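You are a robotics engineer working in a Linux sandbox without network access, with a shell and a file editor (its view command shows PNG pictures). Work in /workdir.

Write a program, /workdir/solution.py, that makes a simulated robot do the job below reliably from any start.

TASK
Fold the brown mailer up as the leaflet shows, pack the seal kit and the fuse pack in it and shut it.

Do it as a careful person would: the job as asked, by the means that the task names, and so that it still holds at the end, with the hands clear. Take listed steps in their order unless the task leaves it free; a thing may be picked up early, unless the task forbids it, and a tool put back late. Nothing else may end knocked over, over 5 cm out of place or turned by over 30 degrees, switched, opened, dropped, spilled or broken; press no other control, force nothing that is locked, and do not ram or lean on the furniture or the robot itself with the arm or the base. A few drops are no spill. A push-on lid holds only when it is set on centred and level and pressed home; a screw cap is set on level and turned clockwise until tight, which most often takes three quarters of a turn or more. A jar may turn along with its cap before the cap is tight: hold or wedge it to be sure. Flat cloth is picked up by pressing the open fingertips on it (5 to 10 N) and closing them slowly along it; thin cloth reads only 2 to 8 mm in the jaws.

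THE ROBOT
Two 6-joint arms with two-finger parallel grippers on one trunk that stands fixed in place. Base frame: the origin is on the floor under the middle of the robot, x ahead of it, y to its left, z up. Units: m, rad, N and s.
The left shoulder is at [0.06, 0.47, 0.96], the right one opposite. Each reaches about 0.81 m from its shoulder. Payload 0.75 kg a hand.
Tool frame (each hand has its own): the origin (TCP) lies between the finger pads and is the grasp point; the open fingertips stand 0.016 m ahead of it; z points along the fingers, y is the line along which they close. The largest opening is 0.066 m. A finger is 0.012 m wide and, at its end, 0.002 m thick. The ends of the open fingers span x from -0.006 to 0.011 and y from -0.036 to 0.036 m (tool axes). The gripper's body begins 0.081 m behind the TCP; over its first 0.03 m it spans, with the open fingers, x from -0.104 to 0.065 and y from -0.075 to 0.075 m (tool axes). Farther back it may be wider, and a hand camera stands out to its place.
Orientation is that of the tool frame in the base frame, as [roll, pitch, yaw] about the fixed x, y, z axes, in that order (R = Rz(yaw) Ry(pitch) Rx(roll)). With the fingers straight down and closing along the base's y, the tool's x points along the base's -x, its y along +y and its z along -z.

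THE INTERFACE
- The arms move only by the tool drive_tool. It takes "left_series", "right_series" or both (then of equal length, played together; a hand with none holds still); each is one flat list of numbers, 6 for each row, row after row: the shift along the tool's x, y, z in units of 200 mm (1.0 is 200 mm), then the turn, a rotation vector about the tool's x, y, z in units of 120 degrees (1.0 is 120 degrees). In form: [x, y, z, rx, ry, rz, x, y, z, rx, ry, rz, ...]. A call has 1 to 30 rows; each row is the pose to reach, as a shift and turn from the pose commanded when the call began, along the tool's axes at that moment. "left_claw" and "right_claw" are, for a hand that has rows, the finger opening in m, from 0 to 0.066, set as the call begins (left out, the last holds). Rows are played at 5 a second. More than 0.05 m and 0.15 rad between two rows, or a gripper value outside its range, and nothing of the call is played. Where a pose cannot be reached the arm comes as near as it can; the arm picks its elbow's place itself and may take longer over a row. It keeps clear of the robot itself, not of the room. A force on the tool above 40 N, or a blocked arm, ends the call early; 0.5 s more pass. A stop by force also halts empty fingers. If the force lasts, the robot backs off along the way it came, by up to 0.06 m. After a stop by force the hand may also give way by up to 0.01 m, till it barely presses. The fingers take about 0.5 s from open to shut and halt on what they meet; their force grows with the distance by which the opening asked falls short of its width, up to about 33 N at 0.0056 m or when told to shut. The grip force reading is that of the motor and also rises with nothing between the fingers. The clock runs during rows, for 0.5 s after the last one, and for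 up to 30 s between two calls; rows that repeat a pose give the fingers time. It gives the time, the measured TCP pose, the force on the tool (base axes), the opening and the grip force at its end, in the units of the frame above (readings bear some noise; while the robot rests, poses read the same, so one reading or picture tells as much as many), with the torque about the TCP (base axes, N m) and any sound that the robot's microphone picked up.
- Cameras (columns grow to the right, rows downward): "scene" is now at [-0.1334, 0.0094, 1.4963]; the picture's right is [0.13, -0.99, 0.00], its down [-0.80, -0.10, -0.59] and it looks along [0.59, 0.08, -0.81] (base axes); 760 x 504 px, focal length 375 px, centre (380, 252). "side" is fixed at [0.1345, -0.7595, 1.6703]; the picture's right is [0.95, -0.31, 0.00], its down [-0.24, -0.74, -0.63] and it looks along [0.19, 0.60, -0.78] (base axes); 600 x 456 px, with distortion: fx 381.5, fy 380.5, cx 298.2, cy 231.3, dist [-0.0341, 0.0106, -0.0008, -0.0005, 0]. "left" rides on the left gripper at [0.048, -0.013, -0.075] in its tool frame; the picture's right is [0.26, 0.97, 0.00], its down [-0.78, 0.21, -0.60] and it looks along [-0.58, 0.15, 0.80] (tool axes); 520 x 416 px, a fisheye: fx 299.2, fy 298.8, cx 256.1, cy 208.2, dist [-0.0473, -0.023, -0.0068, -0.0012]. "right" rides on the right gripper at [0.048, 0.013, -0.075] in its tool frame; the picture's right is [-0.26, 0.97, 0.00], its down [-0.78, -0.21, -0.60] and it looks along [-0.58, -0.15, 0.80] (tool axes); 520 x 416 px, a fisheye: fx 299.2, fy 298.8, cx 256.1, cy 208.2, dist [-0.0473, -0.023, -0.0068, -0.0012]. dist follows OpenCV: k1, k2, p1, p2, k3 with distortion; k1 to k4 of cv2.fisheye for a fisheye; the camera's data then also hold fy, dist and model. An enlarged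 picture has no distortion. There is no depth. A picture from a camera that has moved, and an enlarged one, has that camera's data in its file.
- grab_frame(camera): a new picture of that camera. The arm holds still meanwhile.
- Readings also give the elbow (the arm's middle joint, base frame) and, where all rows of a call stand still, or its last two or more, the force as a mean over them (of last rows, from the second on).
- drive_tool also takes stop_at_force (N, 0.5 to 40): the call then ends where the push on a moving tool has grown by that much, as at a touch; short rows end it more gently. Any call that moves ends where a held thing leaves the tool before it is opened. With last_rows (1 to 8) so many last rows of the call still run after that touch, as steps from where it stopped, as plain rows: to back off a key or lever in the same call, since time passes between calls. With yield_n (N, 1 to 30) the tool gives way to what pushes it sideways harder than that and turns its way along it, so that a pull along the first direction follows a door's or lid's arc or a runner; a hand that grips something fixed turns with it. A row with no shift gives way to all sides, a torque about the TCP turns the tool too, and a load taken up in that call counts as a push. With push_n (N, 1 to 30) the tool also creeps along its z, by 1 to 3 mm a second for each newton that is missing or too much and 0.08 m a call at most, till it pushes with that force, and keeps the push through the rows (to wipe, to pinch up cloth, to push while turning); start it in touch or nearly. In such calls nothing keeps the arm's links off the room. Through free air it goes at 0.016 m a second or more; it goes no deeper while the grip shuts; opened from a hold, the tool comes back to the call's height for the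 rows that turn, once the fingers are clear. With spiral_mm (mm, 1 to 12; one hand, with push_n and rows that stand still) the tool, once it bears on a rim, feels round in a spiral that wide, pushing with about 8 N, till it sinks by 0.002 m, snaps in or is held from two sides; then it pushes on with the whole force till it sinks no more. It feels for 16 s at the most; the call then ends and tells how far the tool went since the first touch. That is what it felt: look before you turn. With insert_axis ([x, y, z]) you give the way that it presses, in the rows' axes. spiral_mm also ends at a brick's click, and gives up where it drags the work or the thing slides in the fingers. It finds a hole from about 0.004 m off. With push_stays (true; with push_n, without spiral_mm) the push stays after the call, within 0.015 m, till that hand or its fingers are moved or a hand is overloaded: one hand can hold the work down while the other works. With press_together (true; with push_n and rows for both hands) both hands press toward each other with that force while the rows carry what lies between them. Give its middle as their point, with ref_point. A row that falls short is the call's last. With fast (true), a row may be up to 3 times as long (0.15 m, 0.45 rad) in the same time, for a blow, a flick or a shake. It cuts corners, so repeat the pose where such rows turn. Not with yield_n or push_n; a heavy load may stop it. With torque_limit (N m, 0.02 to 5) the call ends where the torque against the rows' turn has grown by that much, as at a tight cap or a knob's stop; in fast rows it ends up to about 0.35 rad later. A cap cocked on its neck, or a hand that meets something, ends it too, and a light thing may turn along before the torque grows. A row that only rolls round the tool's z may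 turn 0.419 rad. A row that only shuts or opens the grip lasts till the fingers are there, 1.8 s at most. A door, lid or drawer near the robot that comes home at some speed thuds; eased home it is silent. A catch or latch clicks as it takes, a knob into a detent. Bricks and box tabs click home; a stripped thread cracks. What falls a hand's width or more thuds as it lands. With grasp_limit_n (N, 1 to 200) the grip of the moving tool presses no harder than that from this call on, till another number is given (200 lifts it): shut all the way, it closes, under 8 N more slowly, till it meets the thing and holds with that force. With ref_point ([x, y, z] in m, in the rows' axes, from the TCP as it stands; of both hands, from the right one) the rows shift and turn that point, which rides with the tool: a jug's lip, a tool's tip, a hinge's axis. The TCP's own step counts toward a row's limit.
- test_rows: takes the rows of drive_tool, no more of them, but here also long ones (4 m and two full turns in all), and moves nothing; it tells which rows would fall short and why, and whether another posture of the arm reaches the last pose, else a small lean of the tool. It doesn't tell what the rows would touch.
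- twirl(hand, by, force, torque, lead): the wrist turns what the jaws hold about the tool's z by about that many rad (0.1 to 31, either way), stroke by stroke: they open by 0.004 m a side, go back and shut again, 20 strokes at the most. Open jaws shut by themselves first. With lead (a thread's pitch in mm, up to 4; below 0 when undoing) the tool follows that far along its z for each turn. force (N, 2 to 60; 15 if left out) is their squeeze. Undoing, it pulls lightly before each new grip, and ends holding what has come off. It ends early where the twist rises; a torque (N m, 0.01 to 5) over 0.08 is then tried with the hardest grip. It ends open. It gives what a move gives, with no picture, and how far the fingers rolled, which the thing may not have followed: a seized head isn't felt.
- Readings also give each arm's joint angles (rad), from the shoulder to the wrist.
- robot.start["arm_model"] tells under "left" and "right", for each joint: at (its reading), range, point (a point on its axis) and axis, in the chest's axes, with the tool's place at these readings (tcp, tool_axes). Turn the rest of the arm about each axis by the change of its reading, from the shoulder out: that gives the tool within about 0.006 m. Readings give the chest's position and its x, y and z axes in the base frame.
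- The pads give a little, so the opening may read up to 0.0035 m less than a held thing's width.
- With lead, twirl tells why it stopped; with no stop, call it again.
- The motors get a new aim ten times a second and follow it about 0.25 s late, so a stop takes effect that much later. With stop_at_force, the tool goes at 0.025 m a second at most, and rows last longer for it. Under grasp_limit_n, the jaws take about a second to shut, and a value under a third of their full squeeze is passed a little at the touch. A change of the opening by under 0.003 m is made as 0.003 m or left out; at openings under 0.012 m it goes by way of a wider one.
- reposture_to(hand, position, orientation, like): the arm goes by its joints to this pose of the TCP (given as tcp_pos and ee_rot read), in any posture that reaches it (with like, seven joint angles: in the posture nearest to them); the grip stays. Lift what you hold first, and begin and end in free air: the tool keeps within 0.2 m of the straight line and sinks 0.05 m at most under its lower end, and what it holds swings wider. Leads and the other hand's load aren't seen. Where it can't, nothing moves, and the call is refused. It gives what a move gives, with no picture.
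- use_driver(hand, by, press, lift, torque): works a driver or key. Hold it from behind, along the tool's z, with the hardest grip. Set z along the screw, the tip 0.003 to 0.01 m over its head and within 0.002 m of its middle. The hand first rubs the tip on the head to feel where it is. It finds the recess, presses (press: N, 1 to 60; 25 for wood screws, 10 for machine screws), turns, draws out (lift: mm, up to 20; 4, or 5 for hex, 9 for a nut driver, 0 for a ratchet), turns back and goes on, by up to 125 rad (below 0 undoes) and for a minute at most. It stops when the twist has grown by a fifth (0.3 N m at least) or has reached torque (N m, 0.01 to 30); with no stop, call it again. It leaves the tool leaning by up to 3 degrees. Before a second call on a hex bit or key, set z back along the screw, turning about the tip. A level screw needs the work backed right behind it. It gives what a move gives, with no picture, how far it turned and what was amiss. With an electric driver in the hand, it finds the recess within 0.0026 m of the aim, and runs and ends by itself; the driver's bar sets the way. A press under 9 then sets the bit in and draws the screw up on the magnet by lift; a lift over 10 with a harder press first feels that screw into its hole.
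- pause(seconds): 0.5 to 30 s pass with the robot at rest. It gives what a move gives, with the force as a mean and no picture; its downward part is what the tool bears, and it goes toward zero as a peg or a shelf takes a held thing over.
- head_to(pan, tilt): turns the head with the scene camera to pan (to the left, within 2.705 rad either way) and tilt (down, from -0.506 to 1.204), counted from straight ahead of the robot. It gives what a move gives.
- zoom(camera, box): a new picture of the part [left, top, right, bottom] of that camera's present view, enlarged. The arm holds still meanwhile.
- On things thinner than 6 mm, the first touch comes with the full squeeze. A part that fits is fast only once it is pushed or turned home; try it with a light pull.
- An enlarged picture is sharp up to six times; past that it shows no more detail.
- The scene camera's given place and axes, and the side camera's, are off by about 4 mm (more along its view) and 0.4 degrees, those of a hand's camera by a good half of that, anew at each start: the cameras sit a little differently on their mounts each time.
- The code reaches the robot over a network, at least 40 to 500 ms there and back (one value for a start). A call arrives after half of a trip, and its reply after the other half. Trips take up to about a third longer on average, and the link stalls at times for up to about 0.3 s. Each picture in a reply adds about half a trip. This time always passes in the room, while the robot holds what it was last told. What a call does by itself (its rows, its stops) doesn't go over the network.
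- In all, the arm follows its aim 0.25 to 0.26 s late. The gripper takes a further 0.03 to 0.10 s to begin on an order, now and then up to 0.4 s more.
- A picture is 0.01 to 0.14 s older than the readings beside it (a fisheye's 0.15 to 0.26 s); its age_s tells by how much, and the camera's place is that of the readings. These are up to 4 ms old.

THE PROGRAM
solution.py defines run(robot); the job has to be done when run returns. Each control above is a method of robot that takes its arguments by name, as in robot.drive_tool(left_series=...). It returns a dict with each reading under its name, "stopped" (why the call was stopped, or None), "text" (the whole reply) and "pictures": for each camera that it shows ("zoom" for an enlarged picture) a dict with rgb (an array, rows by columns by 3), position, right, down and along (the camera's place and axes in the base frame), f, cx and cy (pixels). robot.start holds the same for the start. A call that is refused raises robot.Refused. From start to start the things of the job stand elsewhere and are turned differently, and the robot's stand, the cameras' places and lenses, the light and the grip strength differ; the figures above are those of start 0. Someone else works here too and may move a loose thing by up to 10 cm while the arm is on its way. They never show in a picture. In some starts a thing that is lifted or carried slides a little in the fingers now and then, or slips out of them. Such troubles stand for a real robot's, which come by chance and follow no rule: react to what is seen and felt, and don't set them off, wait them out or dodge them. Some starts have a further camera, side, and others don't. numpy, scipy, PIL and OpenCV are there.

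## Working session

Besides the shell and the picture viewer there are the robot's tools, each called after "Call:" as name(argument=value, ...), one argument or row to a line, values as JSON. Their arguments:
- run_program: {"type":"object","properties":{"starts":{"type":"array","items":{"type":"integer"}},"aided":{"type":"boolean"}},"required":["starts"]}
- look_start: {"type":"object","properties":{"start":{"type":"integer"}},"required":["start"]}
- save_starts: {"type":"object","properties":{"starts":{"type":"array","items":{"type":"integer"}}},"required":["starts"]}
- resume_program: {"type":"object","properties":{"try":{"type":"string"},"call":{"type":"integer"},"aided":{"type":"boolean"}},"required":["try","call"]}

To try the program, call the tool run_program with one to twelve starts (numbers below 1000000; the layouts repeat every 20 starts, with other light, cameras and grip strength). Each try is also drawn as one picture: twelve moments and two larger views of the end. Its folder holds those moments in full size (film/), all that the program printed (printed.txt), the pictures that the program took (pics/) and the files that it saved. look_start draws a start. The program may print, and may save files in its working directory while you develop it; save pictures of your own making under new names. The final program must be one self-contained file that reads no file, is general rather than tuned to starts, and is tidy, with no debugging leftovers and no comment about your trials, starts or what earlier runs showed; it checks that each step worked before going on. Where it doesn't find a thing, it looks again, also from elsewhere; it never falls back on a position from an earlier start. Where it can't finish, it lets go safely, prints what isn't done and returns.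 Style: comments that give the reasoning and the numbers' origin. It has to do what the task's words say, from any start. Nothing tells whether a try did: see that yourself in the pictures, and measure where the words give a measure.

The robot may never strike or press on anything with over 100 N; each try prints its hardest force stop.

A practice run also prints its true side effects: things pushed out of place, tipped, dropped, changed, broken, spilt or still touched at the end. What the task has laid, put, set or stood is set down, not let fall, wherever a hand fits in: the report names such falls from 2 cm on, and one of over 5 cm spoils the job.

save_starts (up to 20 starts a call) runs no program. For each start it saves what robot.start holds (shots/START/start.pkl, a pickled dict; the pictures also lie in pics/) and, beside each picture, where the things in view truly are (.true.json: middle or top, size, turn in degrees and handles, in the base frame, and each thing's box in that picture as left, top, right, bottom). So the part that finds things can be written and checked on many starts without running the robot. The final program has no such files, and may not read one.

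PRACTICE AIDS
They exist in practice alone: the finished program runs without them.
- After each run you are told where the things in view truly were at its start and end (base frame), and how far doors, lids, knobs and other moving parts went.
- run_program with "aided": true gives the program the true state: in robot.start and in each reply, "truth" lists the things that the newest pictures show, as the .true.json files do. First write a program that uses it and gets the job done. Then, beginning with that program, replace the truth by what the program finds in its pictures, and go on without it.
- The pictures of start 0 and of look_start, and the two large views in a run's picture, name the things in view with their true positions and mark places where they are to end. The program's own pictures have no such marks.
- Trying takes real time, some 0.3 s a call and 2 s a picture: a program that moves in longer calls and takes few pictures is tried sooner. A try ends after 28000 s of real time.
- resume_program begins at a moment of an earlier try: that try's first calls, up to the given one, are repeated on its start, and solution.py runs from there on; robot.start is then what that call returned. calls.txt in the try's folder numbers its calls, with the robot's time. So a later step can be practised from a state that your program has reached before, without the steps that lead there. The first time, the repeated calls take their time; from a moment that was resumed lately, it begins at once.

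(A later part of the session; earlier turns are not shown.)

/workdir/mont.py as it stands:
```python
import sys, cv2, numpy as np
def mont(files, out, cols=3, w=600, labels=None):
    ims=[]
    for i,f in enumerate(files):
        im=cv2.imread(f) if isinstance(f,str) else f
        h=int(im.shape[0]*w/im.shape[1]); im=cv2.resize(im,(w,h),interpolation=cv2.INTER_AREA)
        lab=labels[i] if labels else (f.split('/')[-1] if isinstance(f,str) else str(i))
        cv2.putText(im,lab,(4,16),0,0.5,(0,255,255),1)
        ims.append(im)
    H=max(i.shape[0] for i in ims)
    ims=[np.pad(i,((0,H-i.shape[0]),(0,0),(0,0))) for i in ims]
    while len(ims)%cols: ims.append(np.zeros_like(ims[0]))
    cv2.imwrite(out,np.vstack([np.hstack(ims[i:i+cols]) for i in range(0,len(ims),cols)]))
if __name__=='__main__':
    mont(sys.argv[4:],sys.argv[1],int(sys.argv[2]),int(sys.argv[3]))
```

View /workdir/tmp/a.png

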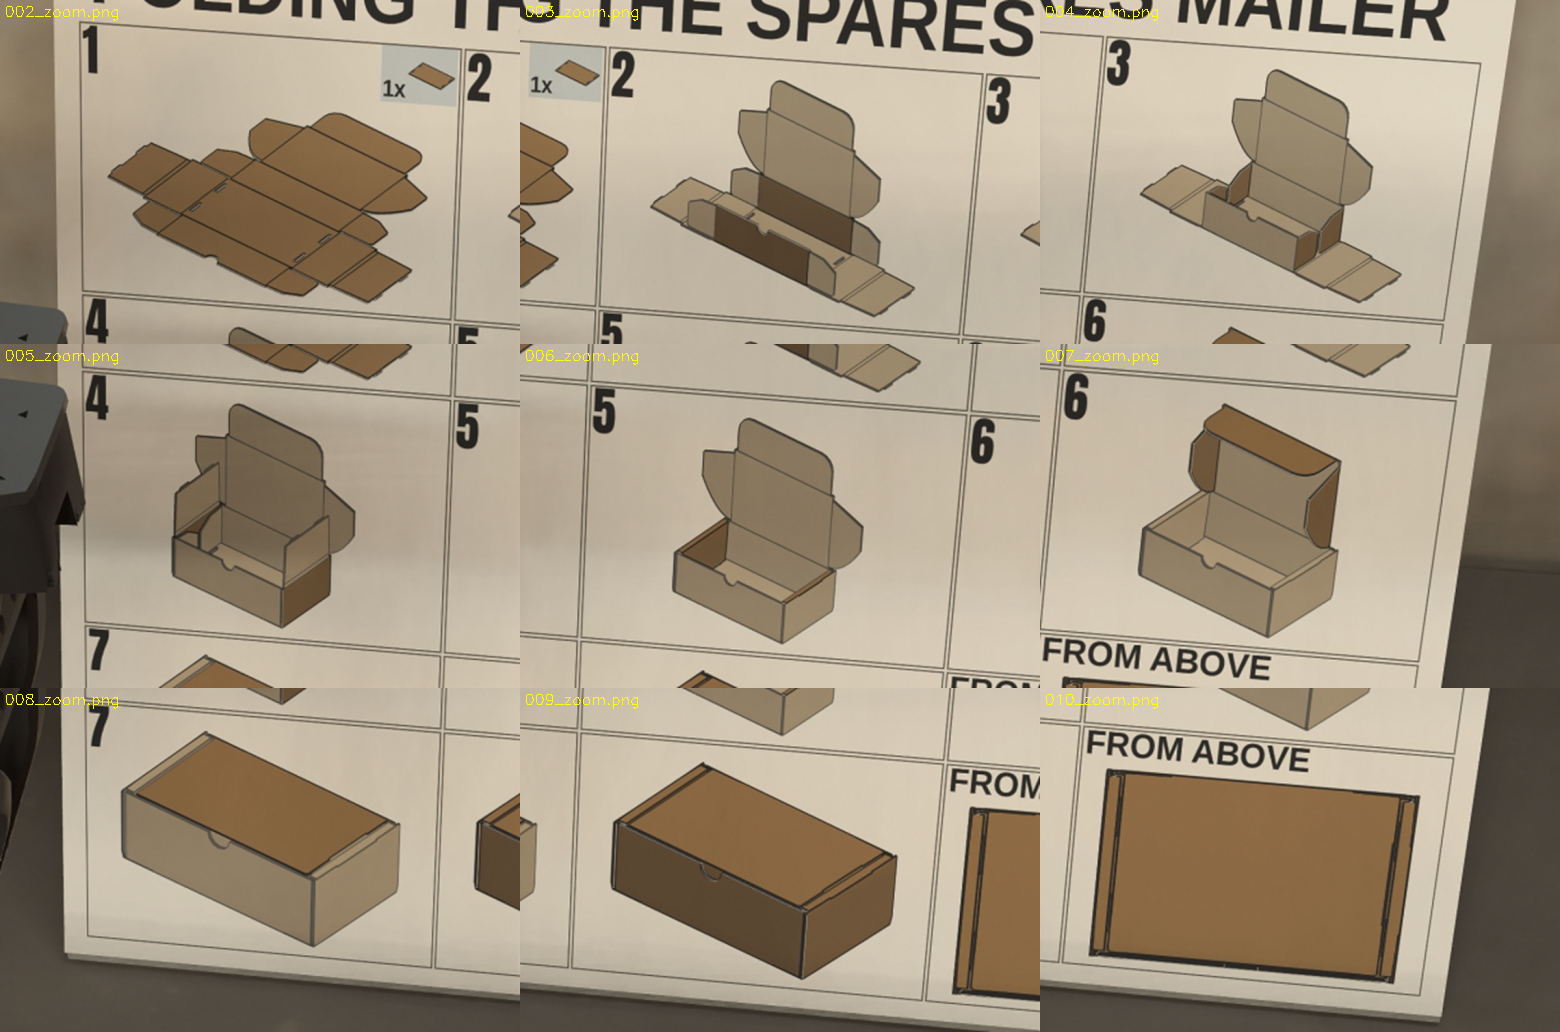

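View /workdir/tmp/b.png

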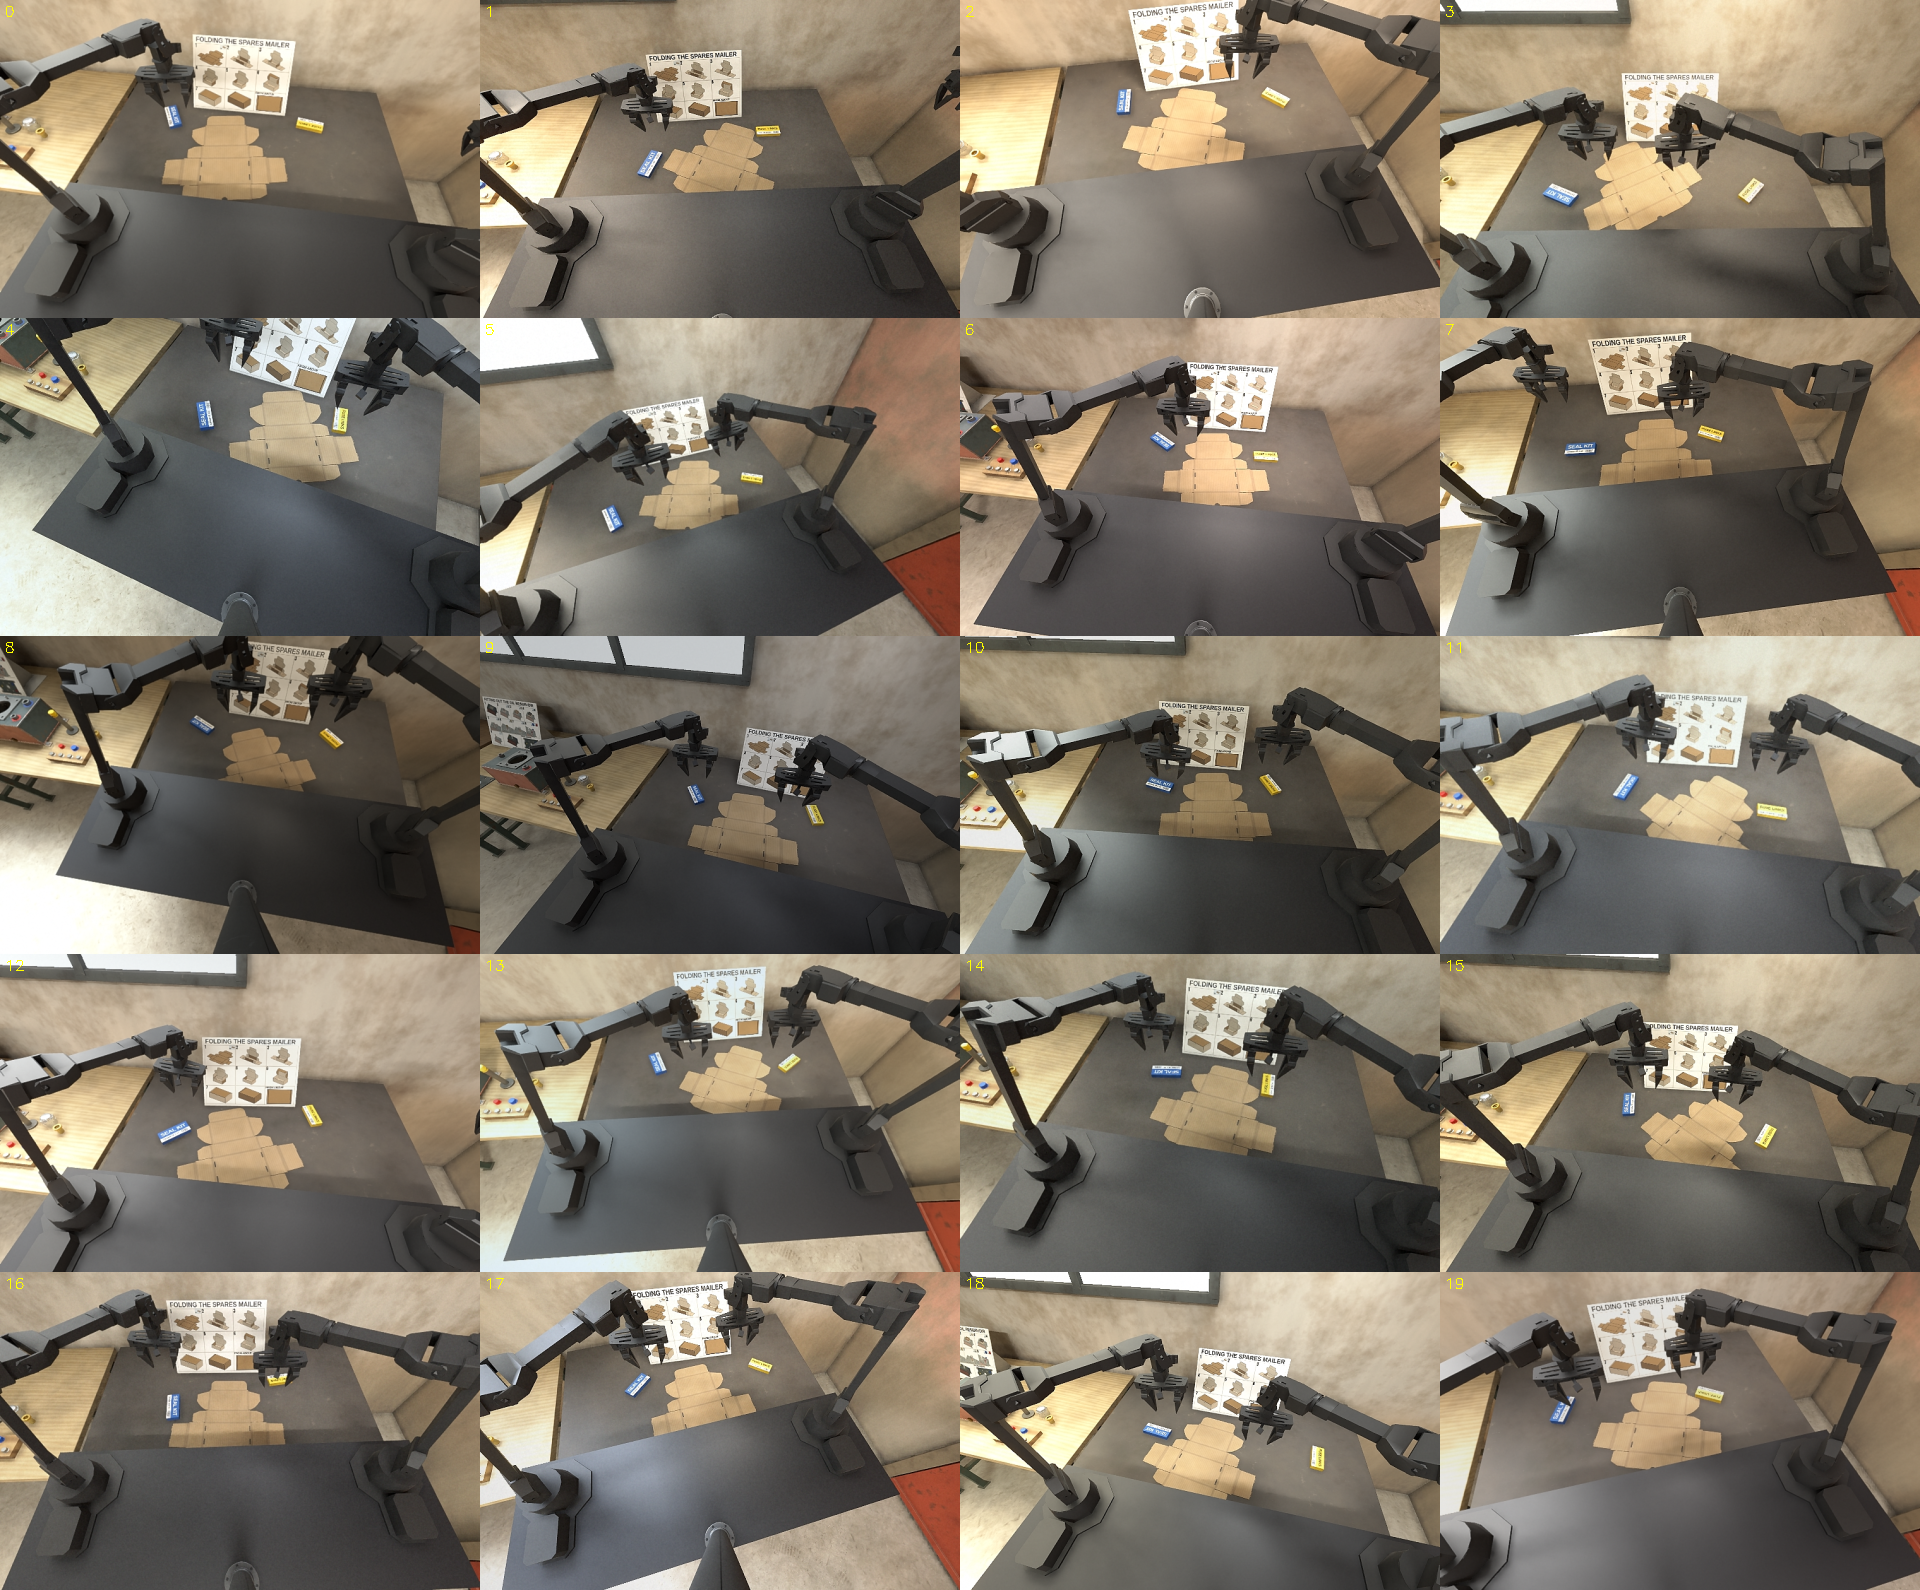

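```bash
cd /workdir && python -V && pip list 2>/dev/null | head -50; which gcc g++ cc clang; cat > solution.py <<'EOF'
import numpy as np, pickle, time
def run(robot):
    def show(n,r):
        print('==',n,list(r.get('pictures',{})),[k for k in r if k not in robot.start], 'truth' in r and len(r['truth'])); print(r['text'])
    r=robot.reposture_to(hand='left',position=[0.35,0.15,0.90],orientation=[np.pi,0,np.pi]); show('rep',r)
    r=robot.reposture_to(hand='right',position=[0.35,-0.15,0.90],orientation=[np.pi,0,-np.pi/2]); show('rep',r)
    r=robot.drive_tool(left_series=[0,0,0.1,0,0,0],left_claw=0.0); show('drive',r)
    r=robot.test_rows(left_series=[0,0,0.1,0,0,0,-4,0,0,0,0,0]); show('test',r)
    r=robot.head_to(pan=0,tilt=0.95); show('head',r)
    r=robot.grab_frame(camera='scene'); show('grab',r)
    r=robot.grab_frame(camera='side')
    r=robot.grab_frame(camera='left')
    r=robot.grab_frame(camera='right')
    r=robot.zoom(camera='scene',box=[230,100,530,300])
    r=robot.zoom(camera='side',box=[200,70,460,270])
EOF
```

```text
Python 3.13.15which: no gcc in (/usr/local/sbin:/usr/local/bin:/usr/sbin:/usr/bin:/sbin:/bin)
which: no g++ in (/usr/local/sbin:/usr/local/bin:/usr/sbin:/usr/bin:/sbin:/bin)
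which: no cc in (/usr/local/sbin:/usr/local/bin:/usr/sbin:/usr/bin:/sbin:/bin)
which: no clang in (/usr/local/sbin:/usr/local/bin:/usr/sbin:/usr/bin:/sbin:/bin)
```

Call:
run_program(
  starts=[6],
  aided=true,
)

```text
start 6: the program ran to its end; ended at 8 s after 11 calls; force stops 0; side effects: none; picture: runs/003_start6/film.png
truly, at the start (base frame, m): brown mailer middle [0.343, -0.005, 0.741], turned -83.0 degrees; seal kit middle [0.539, 0.279, 0.749], turned 55.0 degrees; brown mailer inside top [0.347, -0.004, 0.743], turned -83.0 degrees; fuse pack middle [0.5, -0.23, 0.749], turned -88.0 degrees; brown mailer left outer wall middle [0.327, 0.124, 0.741], turned to -0.0 degrees (shut 90.0, open 0.0); brown mailer left wall top middle [0.323, 0.159, 0.741], turned to 0.0 degrees (shut 90.0, open 0.0); brown mailer left inner wall middle [0.318, 0.193, 0.741], turned to 0.0 degrees (shut 90.0, open 0.0); brown mailer left back ear middle [0.416, 0.126, 0.741], turned to 0.0 degrees (shut 90.0, open 0.0); brown mailer left front ear middle [0.239, 0.104, 0.741], turned to -0.0 degrees (shut 90.0, open 0.0); brown mailer back wall middle [0.433, 0.006, 0.741], turned to -0.0 degrees (shut 90.0, open 0.0); brown mailer front wall middle [0.253, -0.016, 0.741], turned to 0.0 degrees (shut 90.0, open 0.0); brown mailer left lid wing middle [0.508, 0.127, 0.741], turned to 0.0 degrees (shut 90.0, open 0.0); brown mailer lid middle [0.521, 0.017, 0.741], turned to -0.0 degrees (shut 90.0, open 0.0); brown mailer right outer wall middle [0.359, -0.134, 0.741], turned to -0.0 degrees (shut 90.0, open 0.0); brown mailer right back ear middle [0.446, -0.114, 0.741], turned to 0.0 degrees (shut 90.0, open 0.0); brown mailer right front ear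 middle [0.269, -0.136, 0.741], turned to -0.0 degrees (shut 90.0, open 0.0)
truly, at the end (base frame, m): brown mailer middle [0.343, -0.005, 0.741], turned -83.0 degrees; seal kit middle [0.539, 0.279, 0.749], turned 55.0 degrees; brown mailer inside top [0.347, -0.004, 0.743], turned -83.0 degrees; fuse pack middle [0.5, -0.23, 0.749], turned -88.0 degrees; brown mailer left wall top middle [0.323, 0.159, 0.741], turned to 0.0 degrees (shut 90.0, open 0.0); brown mailer left outer wall middle [0.327, 0.124, 0.741], turned to -0.0 degrees (shut 90.0, open 0.0); brown mailer left inner wall middle [0.318, 0.193, 0.741], turned to 0.0 degrees (shut 90.0, open 0.0); brown mailer left back ear middle [0.416, 0.126, 0.741], turned to 0.0 degrees (shut 90.0, open 0.0); brown mailer right outer wall middle [0.359, -0.134, 0.741], turned to -0.0 degrees (shut 90.0, open 0.0); brown mailer right wall top middle [0.363, -0.169, 0.741], turned to 0.0 degrees (shut 90.0, open 0.0); brown mailer right inner wall middle [0.367, -0.203, 0.741], turned to 0.0 degrees (shut 90.0, open 0.0); brown mailer left front ear middle [0.239, 0.104, 0.741], turned to -0.0 degrees (shut 90.0, open 0.0); brown mailer right front ear middle [0.269, -0.136, 0.741], turned to -0.0 degrees (shut 90.0, open 0.0); brown mailer right back ear middle [0.446, -0.114, 0.741], turned to 0.0 degrees (shut 90.0, open 0.0); brown mailer back wall middle [0.433, 0.006, 0.741], turned to -0.0 degrees (shut 90.0, open 0.0); brown mailer left lid wing middle [0.508, 0.127, 0.741], turned to 0.0 degrees (shut 90.0, open 0.0)
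truly, parts that move: brown mailer left outer wall turns from 90 (shut) to 0 (open) degrees: -0 at the start, -0 to -0 on the way, -0 at the end; brown mailer left wall top turns from 90 (shut) to 0 (open) degrees: 0 at the start, 0 to 0 on the way, 0 at the end; brown mailer left inner wall turns from 90 (shut) to 0 (open) degrees: 0 at the start, 0 to 0 on the way, 0 at the end; brown mailer left back ear turns from 90 (shut) to 0 (open) degrees: 0 at the start, 0 to 0 on the way, 0 at the end; brown mailer left front ear turns from 90 (shut) to 0 (open) degrees: -0 at the start, -0 to -0 on the way, -0 at the end; brown mailer back wall turns from 90 (shut) to 0 (open) degrees: -0 at the start, -0 to -0 on the way, -0 at the end; brown mailer front wall turns from 90 (shut) to 0 (open) degrees: 0 at the start, 0 to 0 on the way, 0 at the end; brown mailer left lid wing turns from 90 (shut) to 0 (open) degrees: 0 at the start, 0 to 0 on the way, 0 at the end
 -0.2, 2.6]
left_ft_torque: [0.14, 0.03, 0.0]
left_gripper_width: 0.0661
left_finger_force: 0.0
left_joint angles: [0.834, 0.351, 0.0, 1.646, 0.002, 1.154, 0.834]
left_elbow: [0.167, 0.3519, 1.2209]
right_tcp_pos: [0.3499, -0.1512, 0.898]
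right_ee_rot: [3.138, -0.005, -1.571]
right_ft_force: [-0.8, 0.6, 3.2]
right_ft_torque: [-0.13, 0.07, 0.0]
right_gripper_width: 0.0661
right_finger_force: 0.2
right_joint angles: [0.834, 0.349, 0.0, 1.646, -0.002, 1.152, -0.738]
right_elbow: [0.1668, -0.3519, 1.221]
chest position: [0.0, -0.0, 0.96]
chest axes: [[1.0, 0.0, 0.0], [0.0, 1.0, 0.0], [0.0, 0.0, 1.0]]
head pan, tilt: [0.119, 0.991]
== drive [] ["left joints allow a turn about the tool's z of"] 16
time: 5.3
left_tcp_pos: [0.3483, 0.1514, 0.8762]
left_ee_rot: [3.13, -0.01, -3.141]
left_ft_force: [-0.7, 0.0, 2.0]
left_ft_torque: [0.1, 0.13, 0.0]
left_gripper_width: 0.0
left_finger_force: 21.5
left_joint angles: [0.834, 0.384, 0.0, 1.672, 0.0, 1.103, 0.834]
left_elbow: [0.172, 0.3462, 1.2161]
right_tcp_pos: [0.3498, -0.1513, 0.8977]
right_ee_rot: [3.138, -0.004, -1.571]
right_ft_force: [0.0, 0.3, 2.4]
right_ft_torque: [-0.11, 0.13, -0.02]
right_gripper_width: 0.0661
right_finger_force: 0.0
right_joint angles: [0.834, 0.349, 0.0, 1.648, -0.002, 1.15, -0.738]
right_elbow: [0.1668, -0.3519, 1.221]
left joints allow a turn about the tool's z of: [3.84, -2.094]
chest position: [0.0, -0.0, 0.96]
chest axes: [[1.0, 0.0, 0.0], [0.0, 1.0, 0.0], [0.0, 0.0, 1.0]]
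head pan, tilt: [0.119, 0.991]
== test [] ['left hand would fall short'] 16
left hand would fall short: row 2 (row 2: joint 2 at its end (1 is at the shoulder); short by 0.583 m and 0.0 rad; no clear posture reaches the last pose from here)
== head [] [] 16
time: 6.7
left_tcp_pos: [0.3483, 0.1514, 0.8762]
left_ee_rot: [3.13, -0.01, -3.141]
left_ft_force: [-0.9, 0.5, 0.8]
left_ft_torque: [0.09, 0.18, -0.01]
left_gripper_width: 0.0
left_finger_force: 21.7
left_joint angles: [0.834, 0.384, 0.0, 1.672, 0.0, 1.103, 0.834]
left_elbow: [0.172, 0.3462, 1.2161]
right_tcp_pos: [0.3498, -0.1513, 0.8977]
right_ee_rot: [3.138, -0.004, -1.571]
right_ft_force: [1.0, 0.9, 2.0]
right_ft_torque: [-0.15, 0.12, 0.0]
right_gripper_width: 0.0661
right_finger_force: 0.0
right_joint angles: [0.834, 0.349, 0.0, 1.648, -0.002, 1.15, -0.738]
right_elbow: [0.1668, -0.3519, 1.221]
chest position: [0.0, -0.0, 0.96]
chest axes: [[1.0, 0.0, 0.0], [0.0, 1.0, 0.0], [0.0, 0.0, 1.0]]
head pan, tilt: [-0.002, 0.949]
== grab ['scene'] ['taken'] 16
taken
```

```bash
cd /workdir; ls runs/003_start6/pics; python mont.py tmp/a.png 3 640 runs/003_start6/pics/00[1-9]*.png runs/003_start6/pics/01*.png 2>/dev/null || python mont.py tmp/a.png 3 640 runs/003_start6/pics/00[1-9]*.png; python -c "
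import pkgutil;print(sorted(m.name for m in pkgutil.iter_modules() if 'site-packages' in str(m.module_finder)))"
```

```text
000_left.json
000_left.png
000_right.json
000_right.png
000_scene.json
000_scene.png
000_side.json
000_side.png
007_scene.json
007_scene.png
008_side.json
008_side.png
009_left.json
009_left.png
010_right.json
010_right.png
011_zoom.json
011_zoom.png
012_zoom.json
012_zoom.png
['OpenGL', 'PIL', 'absl', 'etils', 'fsspec', 'glfw', 'importlib_resources', 'mujoco', 'numpy', 'scipy', 'typing_extensions', 'zipp']
```

View /workdir/tmp/a.png

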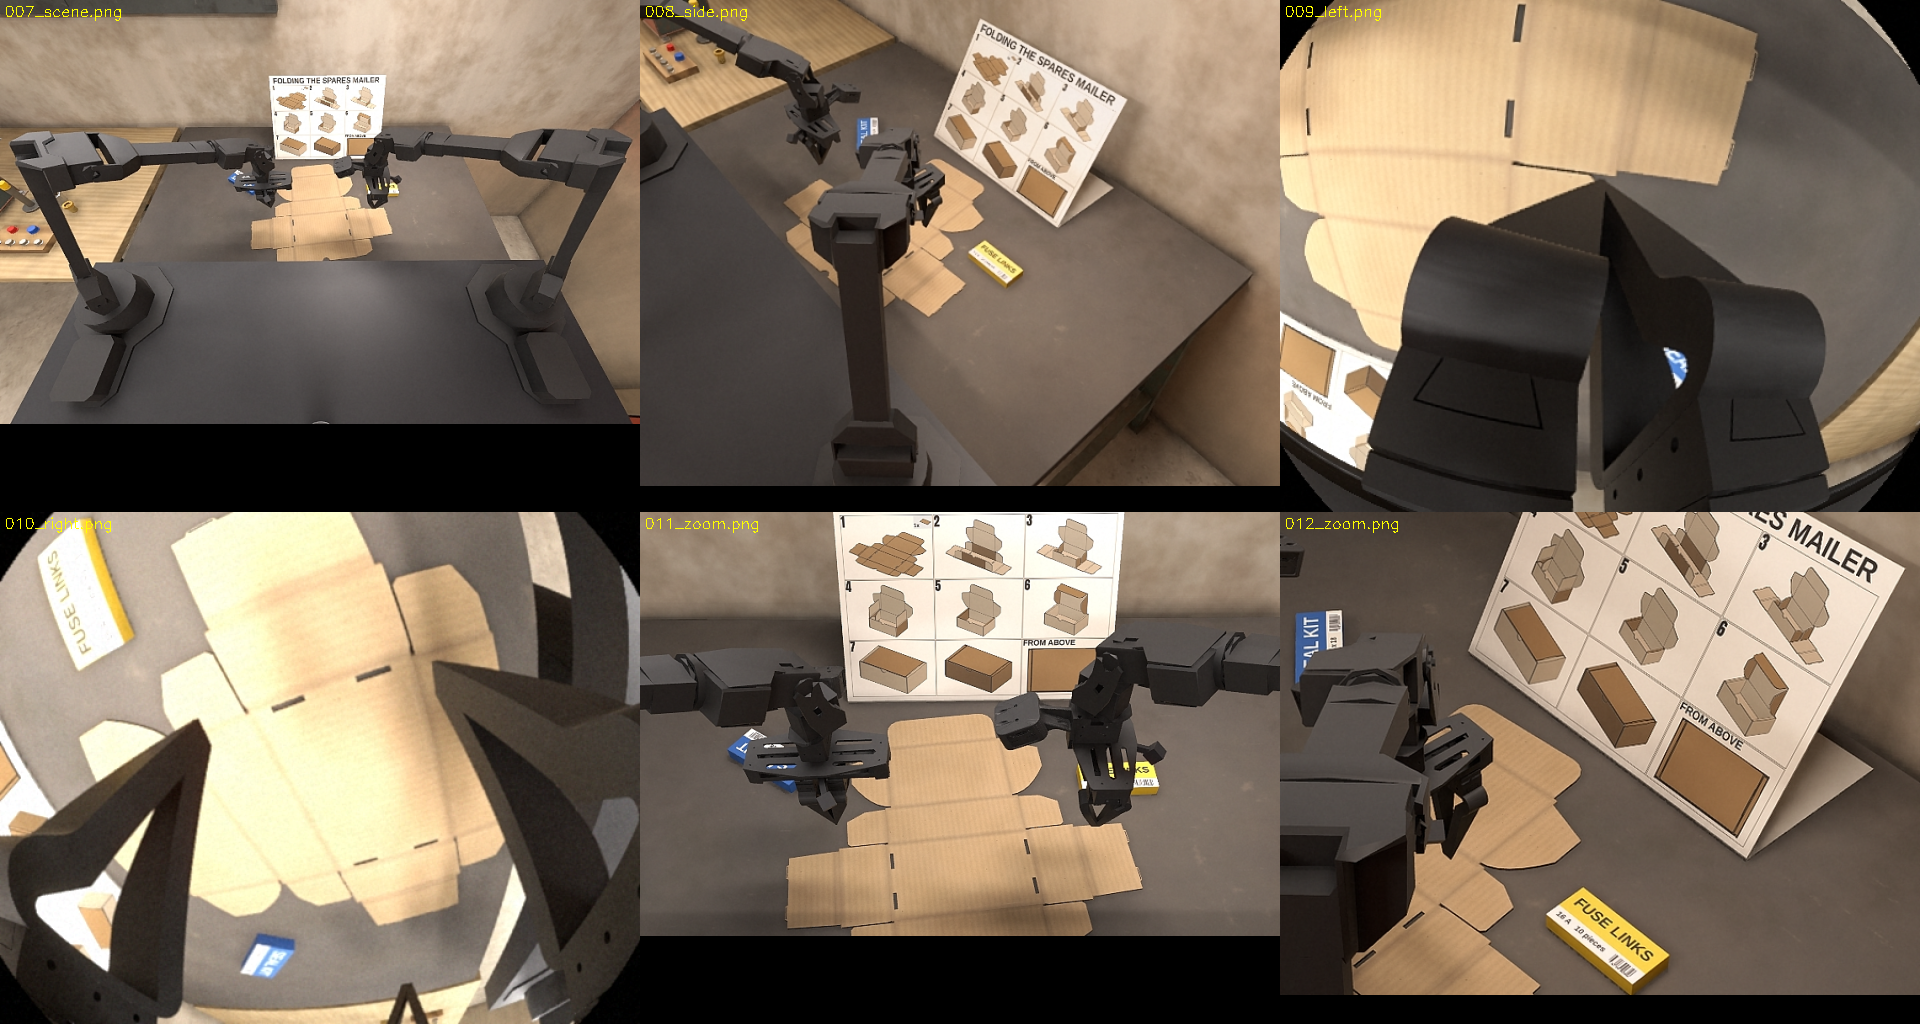

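```bash
cd /workdir && cat > dev.py <<'EOF'
import numpy as np, cv2, json, pickle, glob
from scipy.spatial.transform import Rotation as Rot
from mont import mont
def load(path):
    path=path.replace('.png','').replace('.json','')
    p=json.load(open(path+'.json')); p['rgb']=cv2.imread(path+'.png')[:,:,::-1].copy(); return p
def project(p,P):
    P=np.asarray(P,float); d=P-np.array(p['position'])
    x=d@np.array(p['right']); y=d@np.array(p['down']); z=d@np.array(p['along'])
    m=p.get('model'); f=p['f']; fy=p.get('fy',f)
    if m=='fisheye':
        r=np.hypot(x,y)+1e-12; th=np.arctan2(r,z); k=p['dist']; t2=th*th
        td=th*(1+t2*(k[0]+t2*(k[1]+t2*(k[2]+t2*k[3])))); td=np.where(th>1.25,9,td); a=x/r*td; b=y/r*td
    else:
        a=x/z; b=y/z
        if m=='radial':
            k1,k2,p1,p2,k3=p['dist']; r2=a*a+b*b; g=1+r2*(k1+r2*(k2+r2*k3))
            a,b=a*g+2*p1*a*b+p2*(r2+2*a*a), b*g+p1*(r2+2*b*b)+2*p2*a*b
    return np.stack([p['cx']+f*a,p['cy']+fy*b],-1)
def ray(p,uv):
    uv=np.asarray(uv,float).reshape(-1,1,2); f=p['f']; K=np.array([[f,0,p['cx']],[0,p.get('fy',f),p['cy']],[0,0,1]])
    m=p.get('model')
    if m=='fisheye': n=cv2.fisheye.undistortPoints(uv,K,np.array(p['dist']))
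    else: n=cv2.undistortPoints(uv,K,np.array(p.get('dist',[0,0,0,0,0]),float))
    n=n.reshape(-1,2)
    d=n[:,:1]*np.array(p['right'])+n[:,1:]*np.array(p['down'])+np.array(p['along'])
    return d/np.linalg.norm(d,axis=1,keepdims=True)
def onz(p,uv,z):
    d=ray(p,uv); o=np.array(p['position']); return o+d*((z-o[2])/d[:,2:])
def rect(p,x0,x1,y0,y1,z,res,c=(0,0),yaw=0):
    X,Y=np.meshgrid(np.arange(x1,x0,-res),np.arange(y1,y0,-res),indexing='ij')
    cs,sn=np.cos(yaw),np.sin(yaw)
    P=np.stack([c[0]+cs*X-sn*Y,c[1]+sn*X+cs*Y,np.full_like(X,z)],-1)
    uv=project(p,P).astype(np.float32)
    return cv2.remap(p['rgb'],uv[...,0],uv[...,1],cv2.INTER_LINEAR)
def grid(im,x1,y1,res,step=0.05):
    im=im.copy(); H,W=im.shape[:2]
    for x in np.arange(np.floor(x1/step)*step,x1-H*res,-step):
        r=int(round((x1-x)/res)); cv2.line(im,(0,r),(W,r),(0,255,0),1); cv2.putText(im,'%.2f'%x,(0,r-2),0,0.4,(0,255,255))
    for y in np.arange(np.floor(y1/step)*step,y1-W*res,-step):
        c=int(round((y1-y)/res)); cv2.line(im,(c,0),(c,H),(0,255,0),1); cv2.putText(im,'%.2f'%y,(c+2,10),0,0.4,(0,255,255))
    return im
def save(f,im): cv2.imwrite(f,im[:,:,::-1] if im.ndim==3 else im)
EOF
cat > solution.py <<'EOF'
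import numpy as np, pickle, time
def run(robot):
    r=robot.reposture_to(hand='left',position=[0.35,0.45,0.95],orientation=[np.pi,0,np.pi])
    r=robot.reposture_to(hand='right',position=[0.35,-0.55,0.95],orientation=[np.pi,0,np.pi])
    r=robot.head_to(pan=0,tilt=0.95)
    r=robot.grab_frame(camera='scene')
    r=robot.grab_frame(camera='side')
    for b in ([290,185,490,318],[290,240,410,320],[360,240,480,320],[315,190,435,270]):
        robot.zoom(camera='scene',box=b)
    r=robot.reposture_to(hand='right',position=[0.40,-0.3,0.80],orientation=[np.pi,0,np.pi])
    robot.grab_frame(camera='right')
    # fingers shown to the scene camera, side on, against the wall / blank
    from scipy.spatial.transform import Rotation as R
    cam=np.array(robot.grab_frame(camera='scene')['pictures']['scene']['position'])
    P=np.array([0.28,0.0,0.93]); v=P-cam; v/=np.linalg.norm(v)
    z=np.array([0,-1.,0]); 
    for ang in (0,90,180):
      for claw in (0.066,0.0):
        x=R.from_rotvec(z*np.radians(ang)).apply(v); x-=z*(x@z); x/=np.linalg.norm(x)
        M=np.stack([x,np.cross(z,x),z],1)
        try:
            robot.reposture_to(hand='left',position=list(P+[0.03,-0.05,0.03]),orientation=list(R.from_matrix(M).as_euler('xyz')))
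        except robot.Refused as e:
            print(e); continue
        r=robot.drive_tool(left_series=[0]*6*4,left_claw=claw)
        print(r['left_tcp_pos'],r['left_ee_rot'],r['left_joint angles'])
        robot.zoom(camera='scene',box=[250,150,490,310])
EOF
```

```text
(no output)
```

Call:
run_program(
  starts=[6],
)

```text
start 6: the program ran to its end; ended at 33 s after 30 calls; force stops 0; side effects: none; picture: runs/004_start6/film.png
truly, at the start (base frame, m): brown mailer middle [0.343, -0.005, 0.741], turned -83.0 degrees; seal kit middle [0.539, 0.279, 0.749], turned 55.0 degrees; brown mailer inside top [0.347, -0.004, 0.743], turned -83.0 degrees; fuse pack middle [0.5, -0.23, 0.749], turned -88.0 degrees; brown mailer left outer wall middle [0.327, 0.124, 0.741], turned to -0.0 degrees (shut 90.0, open 0.0); brown mailer left wall top middle [0.323, 0.159, 0.741], turned to 0.0 degrees (shut 90.0, open 0.0); brown mailer left inner wall middle [0.318, 0.193, 0.741], turned to 0.0 degrees (shut 90.0, open 0.0); brown mailer left back ear middle [0.416, 0.126, 0.741], turned to 0.0 degrees (shut 90.0, open 0.0); brown mailer left front ear middle [0.239, 0.104, 0.741], turned to -0.0 degrees (shut 90.0, open 0.0); brown mailer back wall middle [0.433, 0.006, 0.741], turned to -0.0 degrees (shut 90.0, open 0.0); brown mailer front wall middle [0.253, -0.016, 0.741], turned to 0.0 degrees (shut 90.0, open 0.0); brown mailer left lid wing middle [0.508, 0.127, 0.741], turned to 0.0 degrees (shut 90.0, open 0.0); brown mailer lid middle [0.521, 0.017, 0.741], turned to -0.0 degrees (shut 90.0, open 0.0); brown mailer right outer wall middle [0.359, -0.134, 0.741], turned to -0.0 degrees (shut 90.0, open 0.0); brown mailer right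 back ear middle [0.446, -0.114, 0.741], turned to 0.0 degrees (shut 90.0, open 0.0); brown mailer right front ear middle [0.269, -0.136, 0.741], turned to -0.0 degrees (shut 90.0, open 0.0)
truly, at the end (base frame, m): brown mailer middle [0.343, -0.005, 0.741], turned -83.0 degrees; seal kit middle [0.539, 0.279, 0.749], turned 55.0 degrees; brown mailer inside top [0.347, -0.004, 0.743], turned -83.0 degrees; fuse pack middle [0.5, -0.23, 0.749], turned -88.0 degrees; brown mailer right inner wall middle [0.367, -0.203, 0.741], turned to 0.0 degrees (shut 90.0, open 0.0); brown mailer right wall top middle [0.363, -0.169, 0.741], turned to 0.0 degrees (shut 90.0, open 0.0); brown mailer right outer wall middle [0.359, -0.134, 0.741], turned to -0.0 degrees (shut 90.0, open 0.0); brown mailer right back ear middle [0.446, -0.114, 0.741], turned to 0.0 degrees (shut 90.0, open 0.0); brown mailer right front ear middle [0.269, -0.136, 0.741], turned to -0.0 degrees (shut 90.0, open 0.0); brown mailer front wall middle [0.253, -0.016, 0.741], turned to 0.0 degrees (shut 90.0, open 0.0); brown mailer right lid wing middle [0.535, -0.093, 0.741], turned to 0.0 degrees (shut 90.0, open 0.0); brown mailer back wall middle [0.433, 0.006, 0.741], turned to -0.0 degrees (shut 90.0, open 0.0); brown mailer left front ear middle [0.239, 0.104, 0.741], turned to -0.0 degrees (shut 90.0, open 0.0); brown mailer left outer wall middle [0.327, 0.124, 0.741], turned to -0.0 degrees (shut 90.0, open 0.0); brown mailer left wall top middle [0.323, 0.159, 0.741], turned to 0.0 degrees (shut 90.0, open 0.0); brown mailer left back ear middle [0.416, 0.126, 0.741], turned to 0.0 degrees (shut 90.0, open 0.0)
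truly, parts that move: brown mailer left outer wall turns from 90 (shut) to 0 (open) degrees: -0 at the start, -0 to -0 on the way, -0 at the end; brown mailer left wall top turns from 90 (shut) to 0 (open) degrees: 0 at the start, 0 to 0 on the way, 0 at the end; brown mailer left inner wall turns from 90 (shut) to 0 (open) degrees: 0 at the start, 0 to 0 on the way, 0 at the end; brown mailer left back ear turns from 90 (shut) to 0 (open) degrees: 0 at the start, 0 to 0 on the way, 0 at the end; brown mailer left front ear turns from 90 (shut) to 0 (open) degrees: -0 at the start, -0 to -0 on the way, -0 at the end; brown mailer back wall turns from 90 (shut) to 0 (open) degrees: -0 at the start, -0 to -0 on the way, -0 at the end; brown mailer front wall turns from 90 (shut) to 0 (open) degrees: 0 at the start, 0 to 0 on the way, 0 at the end; brown mailer left lid wing turns from 90 (shut) to 0 (open) degrees: 0 at the start, 0 to 0 on the way, 0 at the end
[0.3083, -0.0479, 0.9513] [1.606, 0.949, 0.031] [0.909, 0.555, 0.0, 1.881, -0.805, -1.014, -0.136]
[0.3081, -0.0479, 0.9512] [1.606, 0.949, 0.031] [0.909, 0.555, 0.0, 1.881, -0.805, -1.014, -0.136]
[0.3078, -0.0483, 0.951] [1.593, -0.623, -0.014] [0.909, 0.559, 0.0, 1.88, -0.806, -1.019, -1.707]
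[0.3076, -0.0484, 0.9509] [1.593, -0.623, -0.016] [0.909, 0.559, 0.0, 1.88, -0.808, -1.019, -1.707]
[0.3076, -0.0488, 0.9514] [-1.604, -0.949, -3.119] [0.909, 0.559, 0.0, 1.876, -0.812, -1.018, 3.012]
[0.3077, -0.0485, 0.9511] [-1.606, -0.952, -3.119] [0.908, 0.559, 0.0, 1.876, -0.815, -1.018, 3.016]
```

```bash
cd /workdir; ls runs/004_start6/pics | grep png | tr '\n' ' '; python - <<'EOF'
from dev import *
fs=sorted(glob.glob('runs/004_start6/pics/*zoom.png'))
mont(fs[4:],'tmp/a.png',2,760)
ims=[]
for f in ['runs/004_start6/pics/004_scene','runs/004_start6/pics/005_side']:
    f=glob.glob('runs/004_start6/pics/00[1-9]_'+f.split('_')[-1]+'.png')[0]
    p=load(f)
    ims.append(grid(rect(p,0,1.1,-0.8,0.8,0.74,0.002),1.1,0.8,0.002,0.1))
save('tmp/b.png',np.hstack(ims))
EOF
```

```text
000_left.png 000_right.png 000_scene.png 000_side.png 004_scene.png 005_side.png 006_zoom.png 007_zoom.png 008_zoom.png 009_zoom.png 011_right.png 012_scene.png 015_zoom.png 019_zoom.png 023_zoom.png 026_zoom.png 030_zoom.png 033_zoom.png 
```

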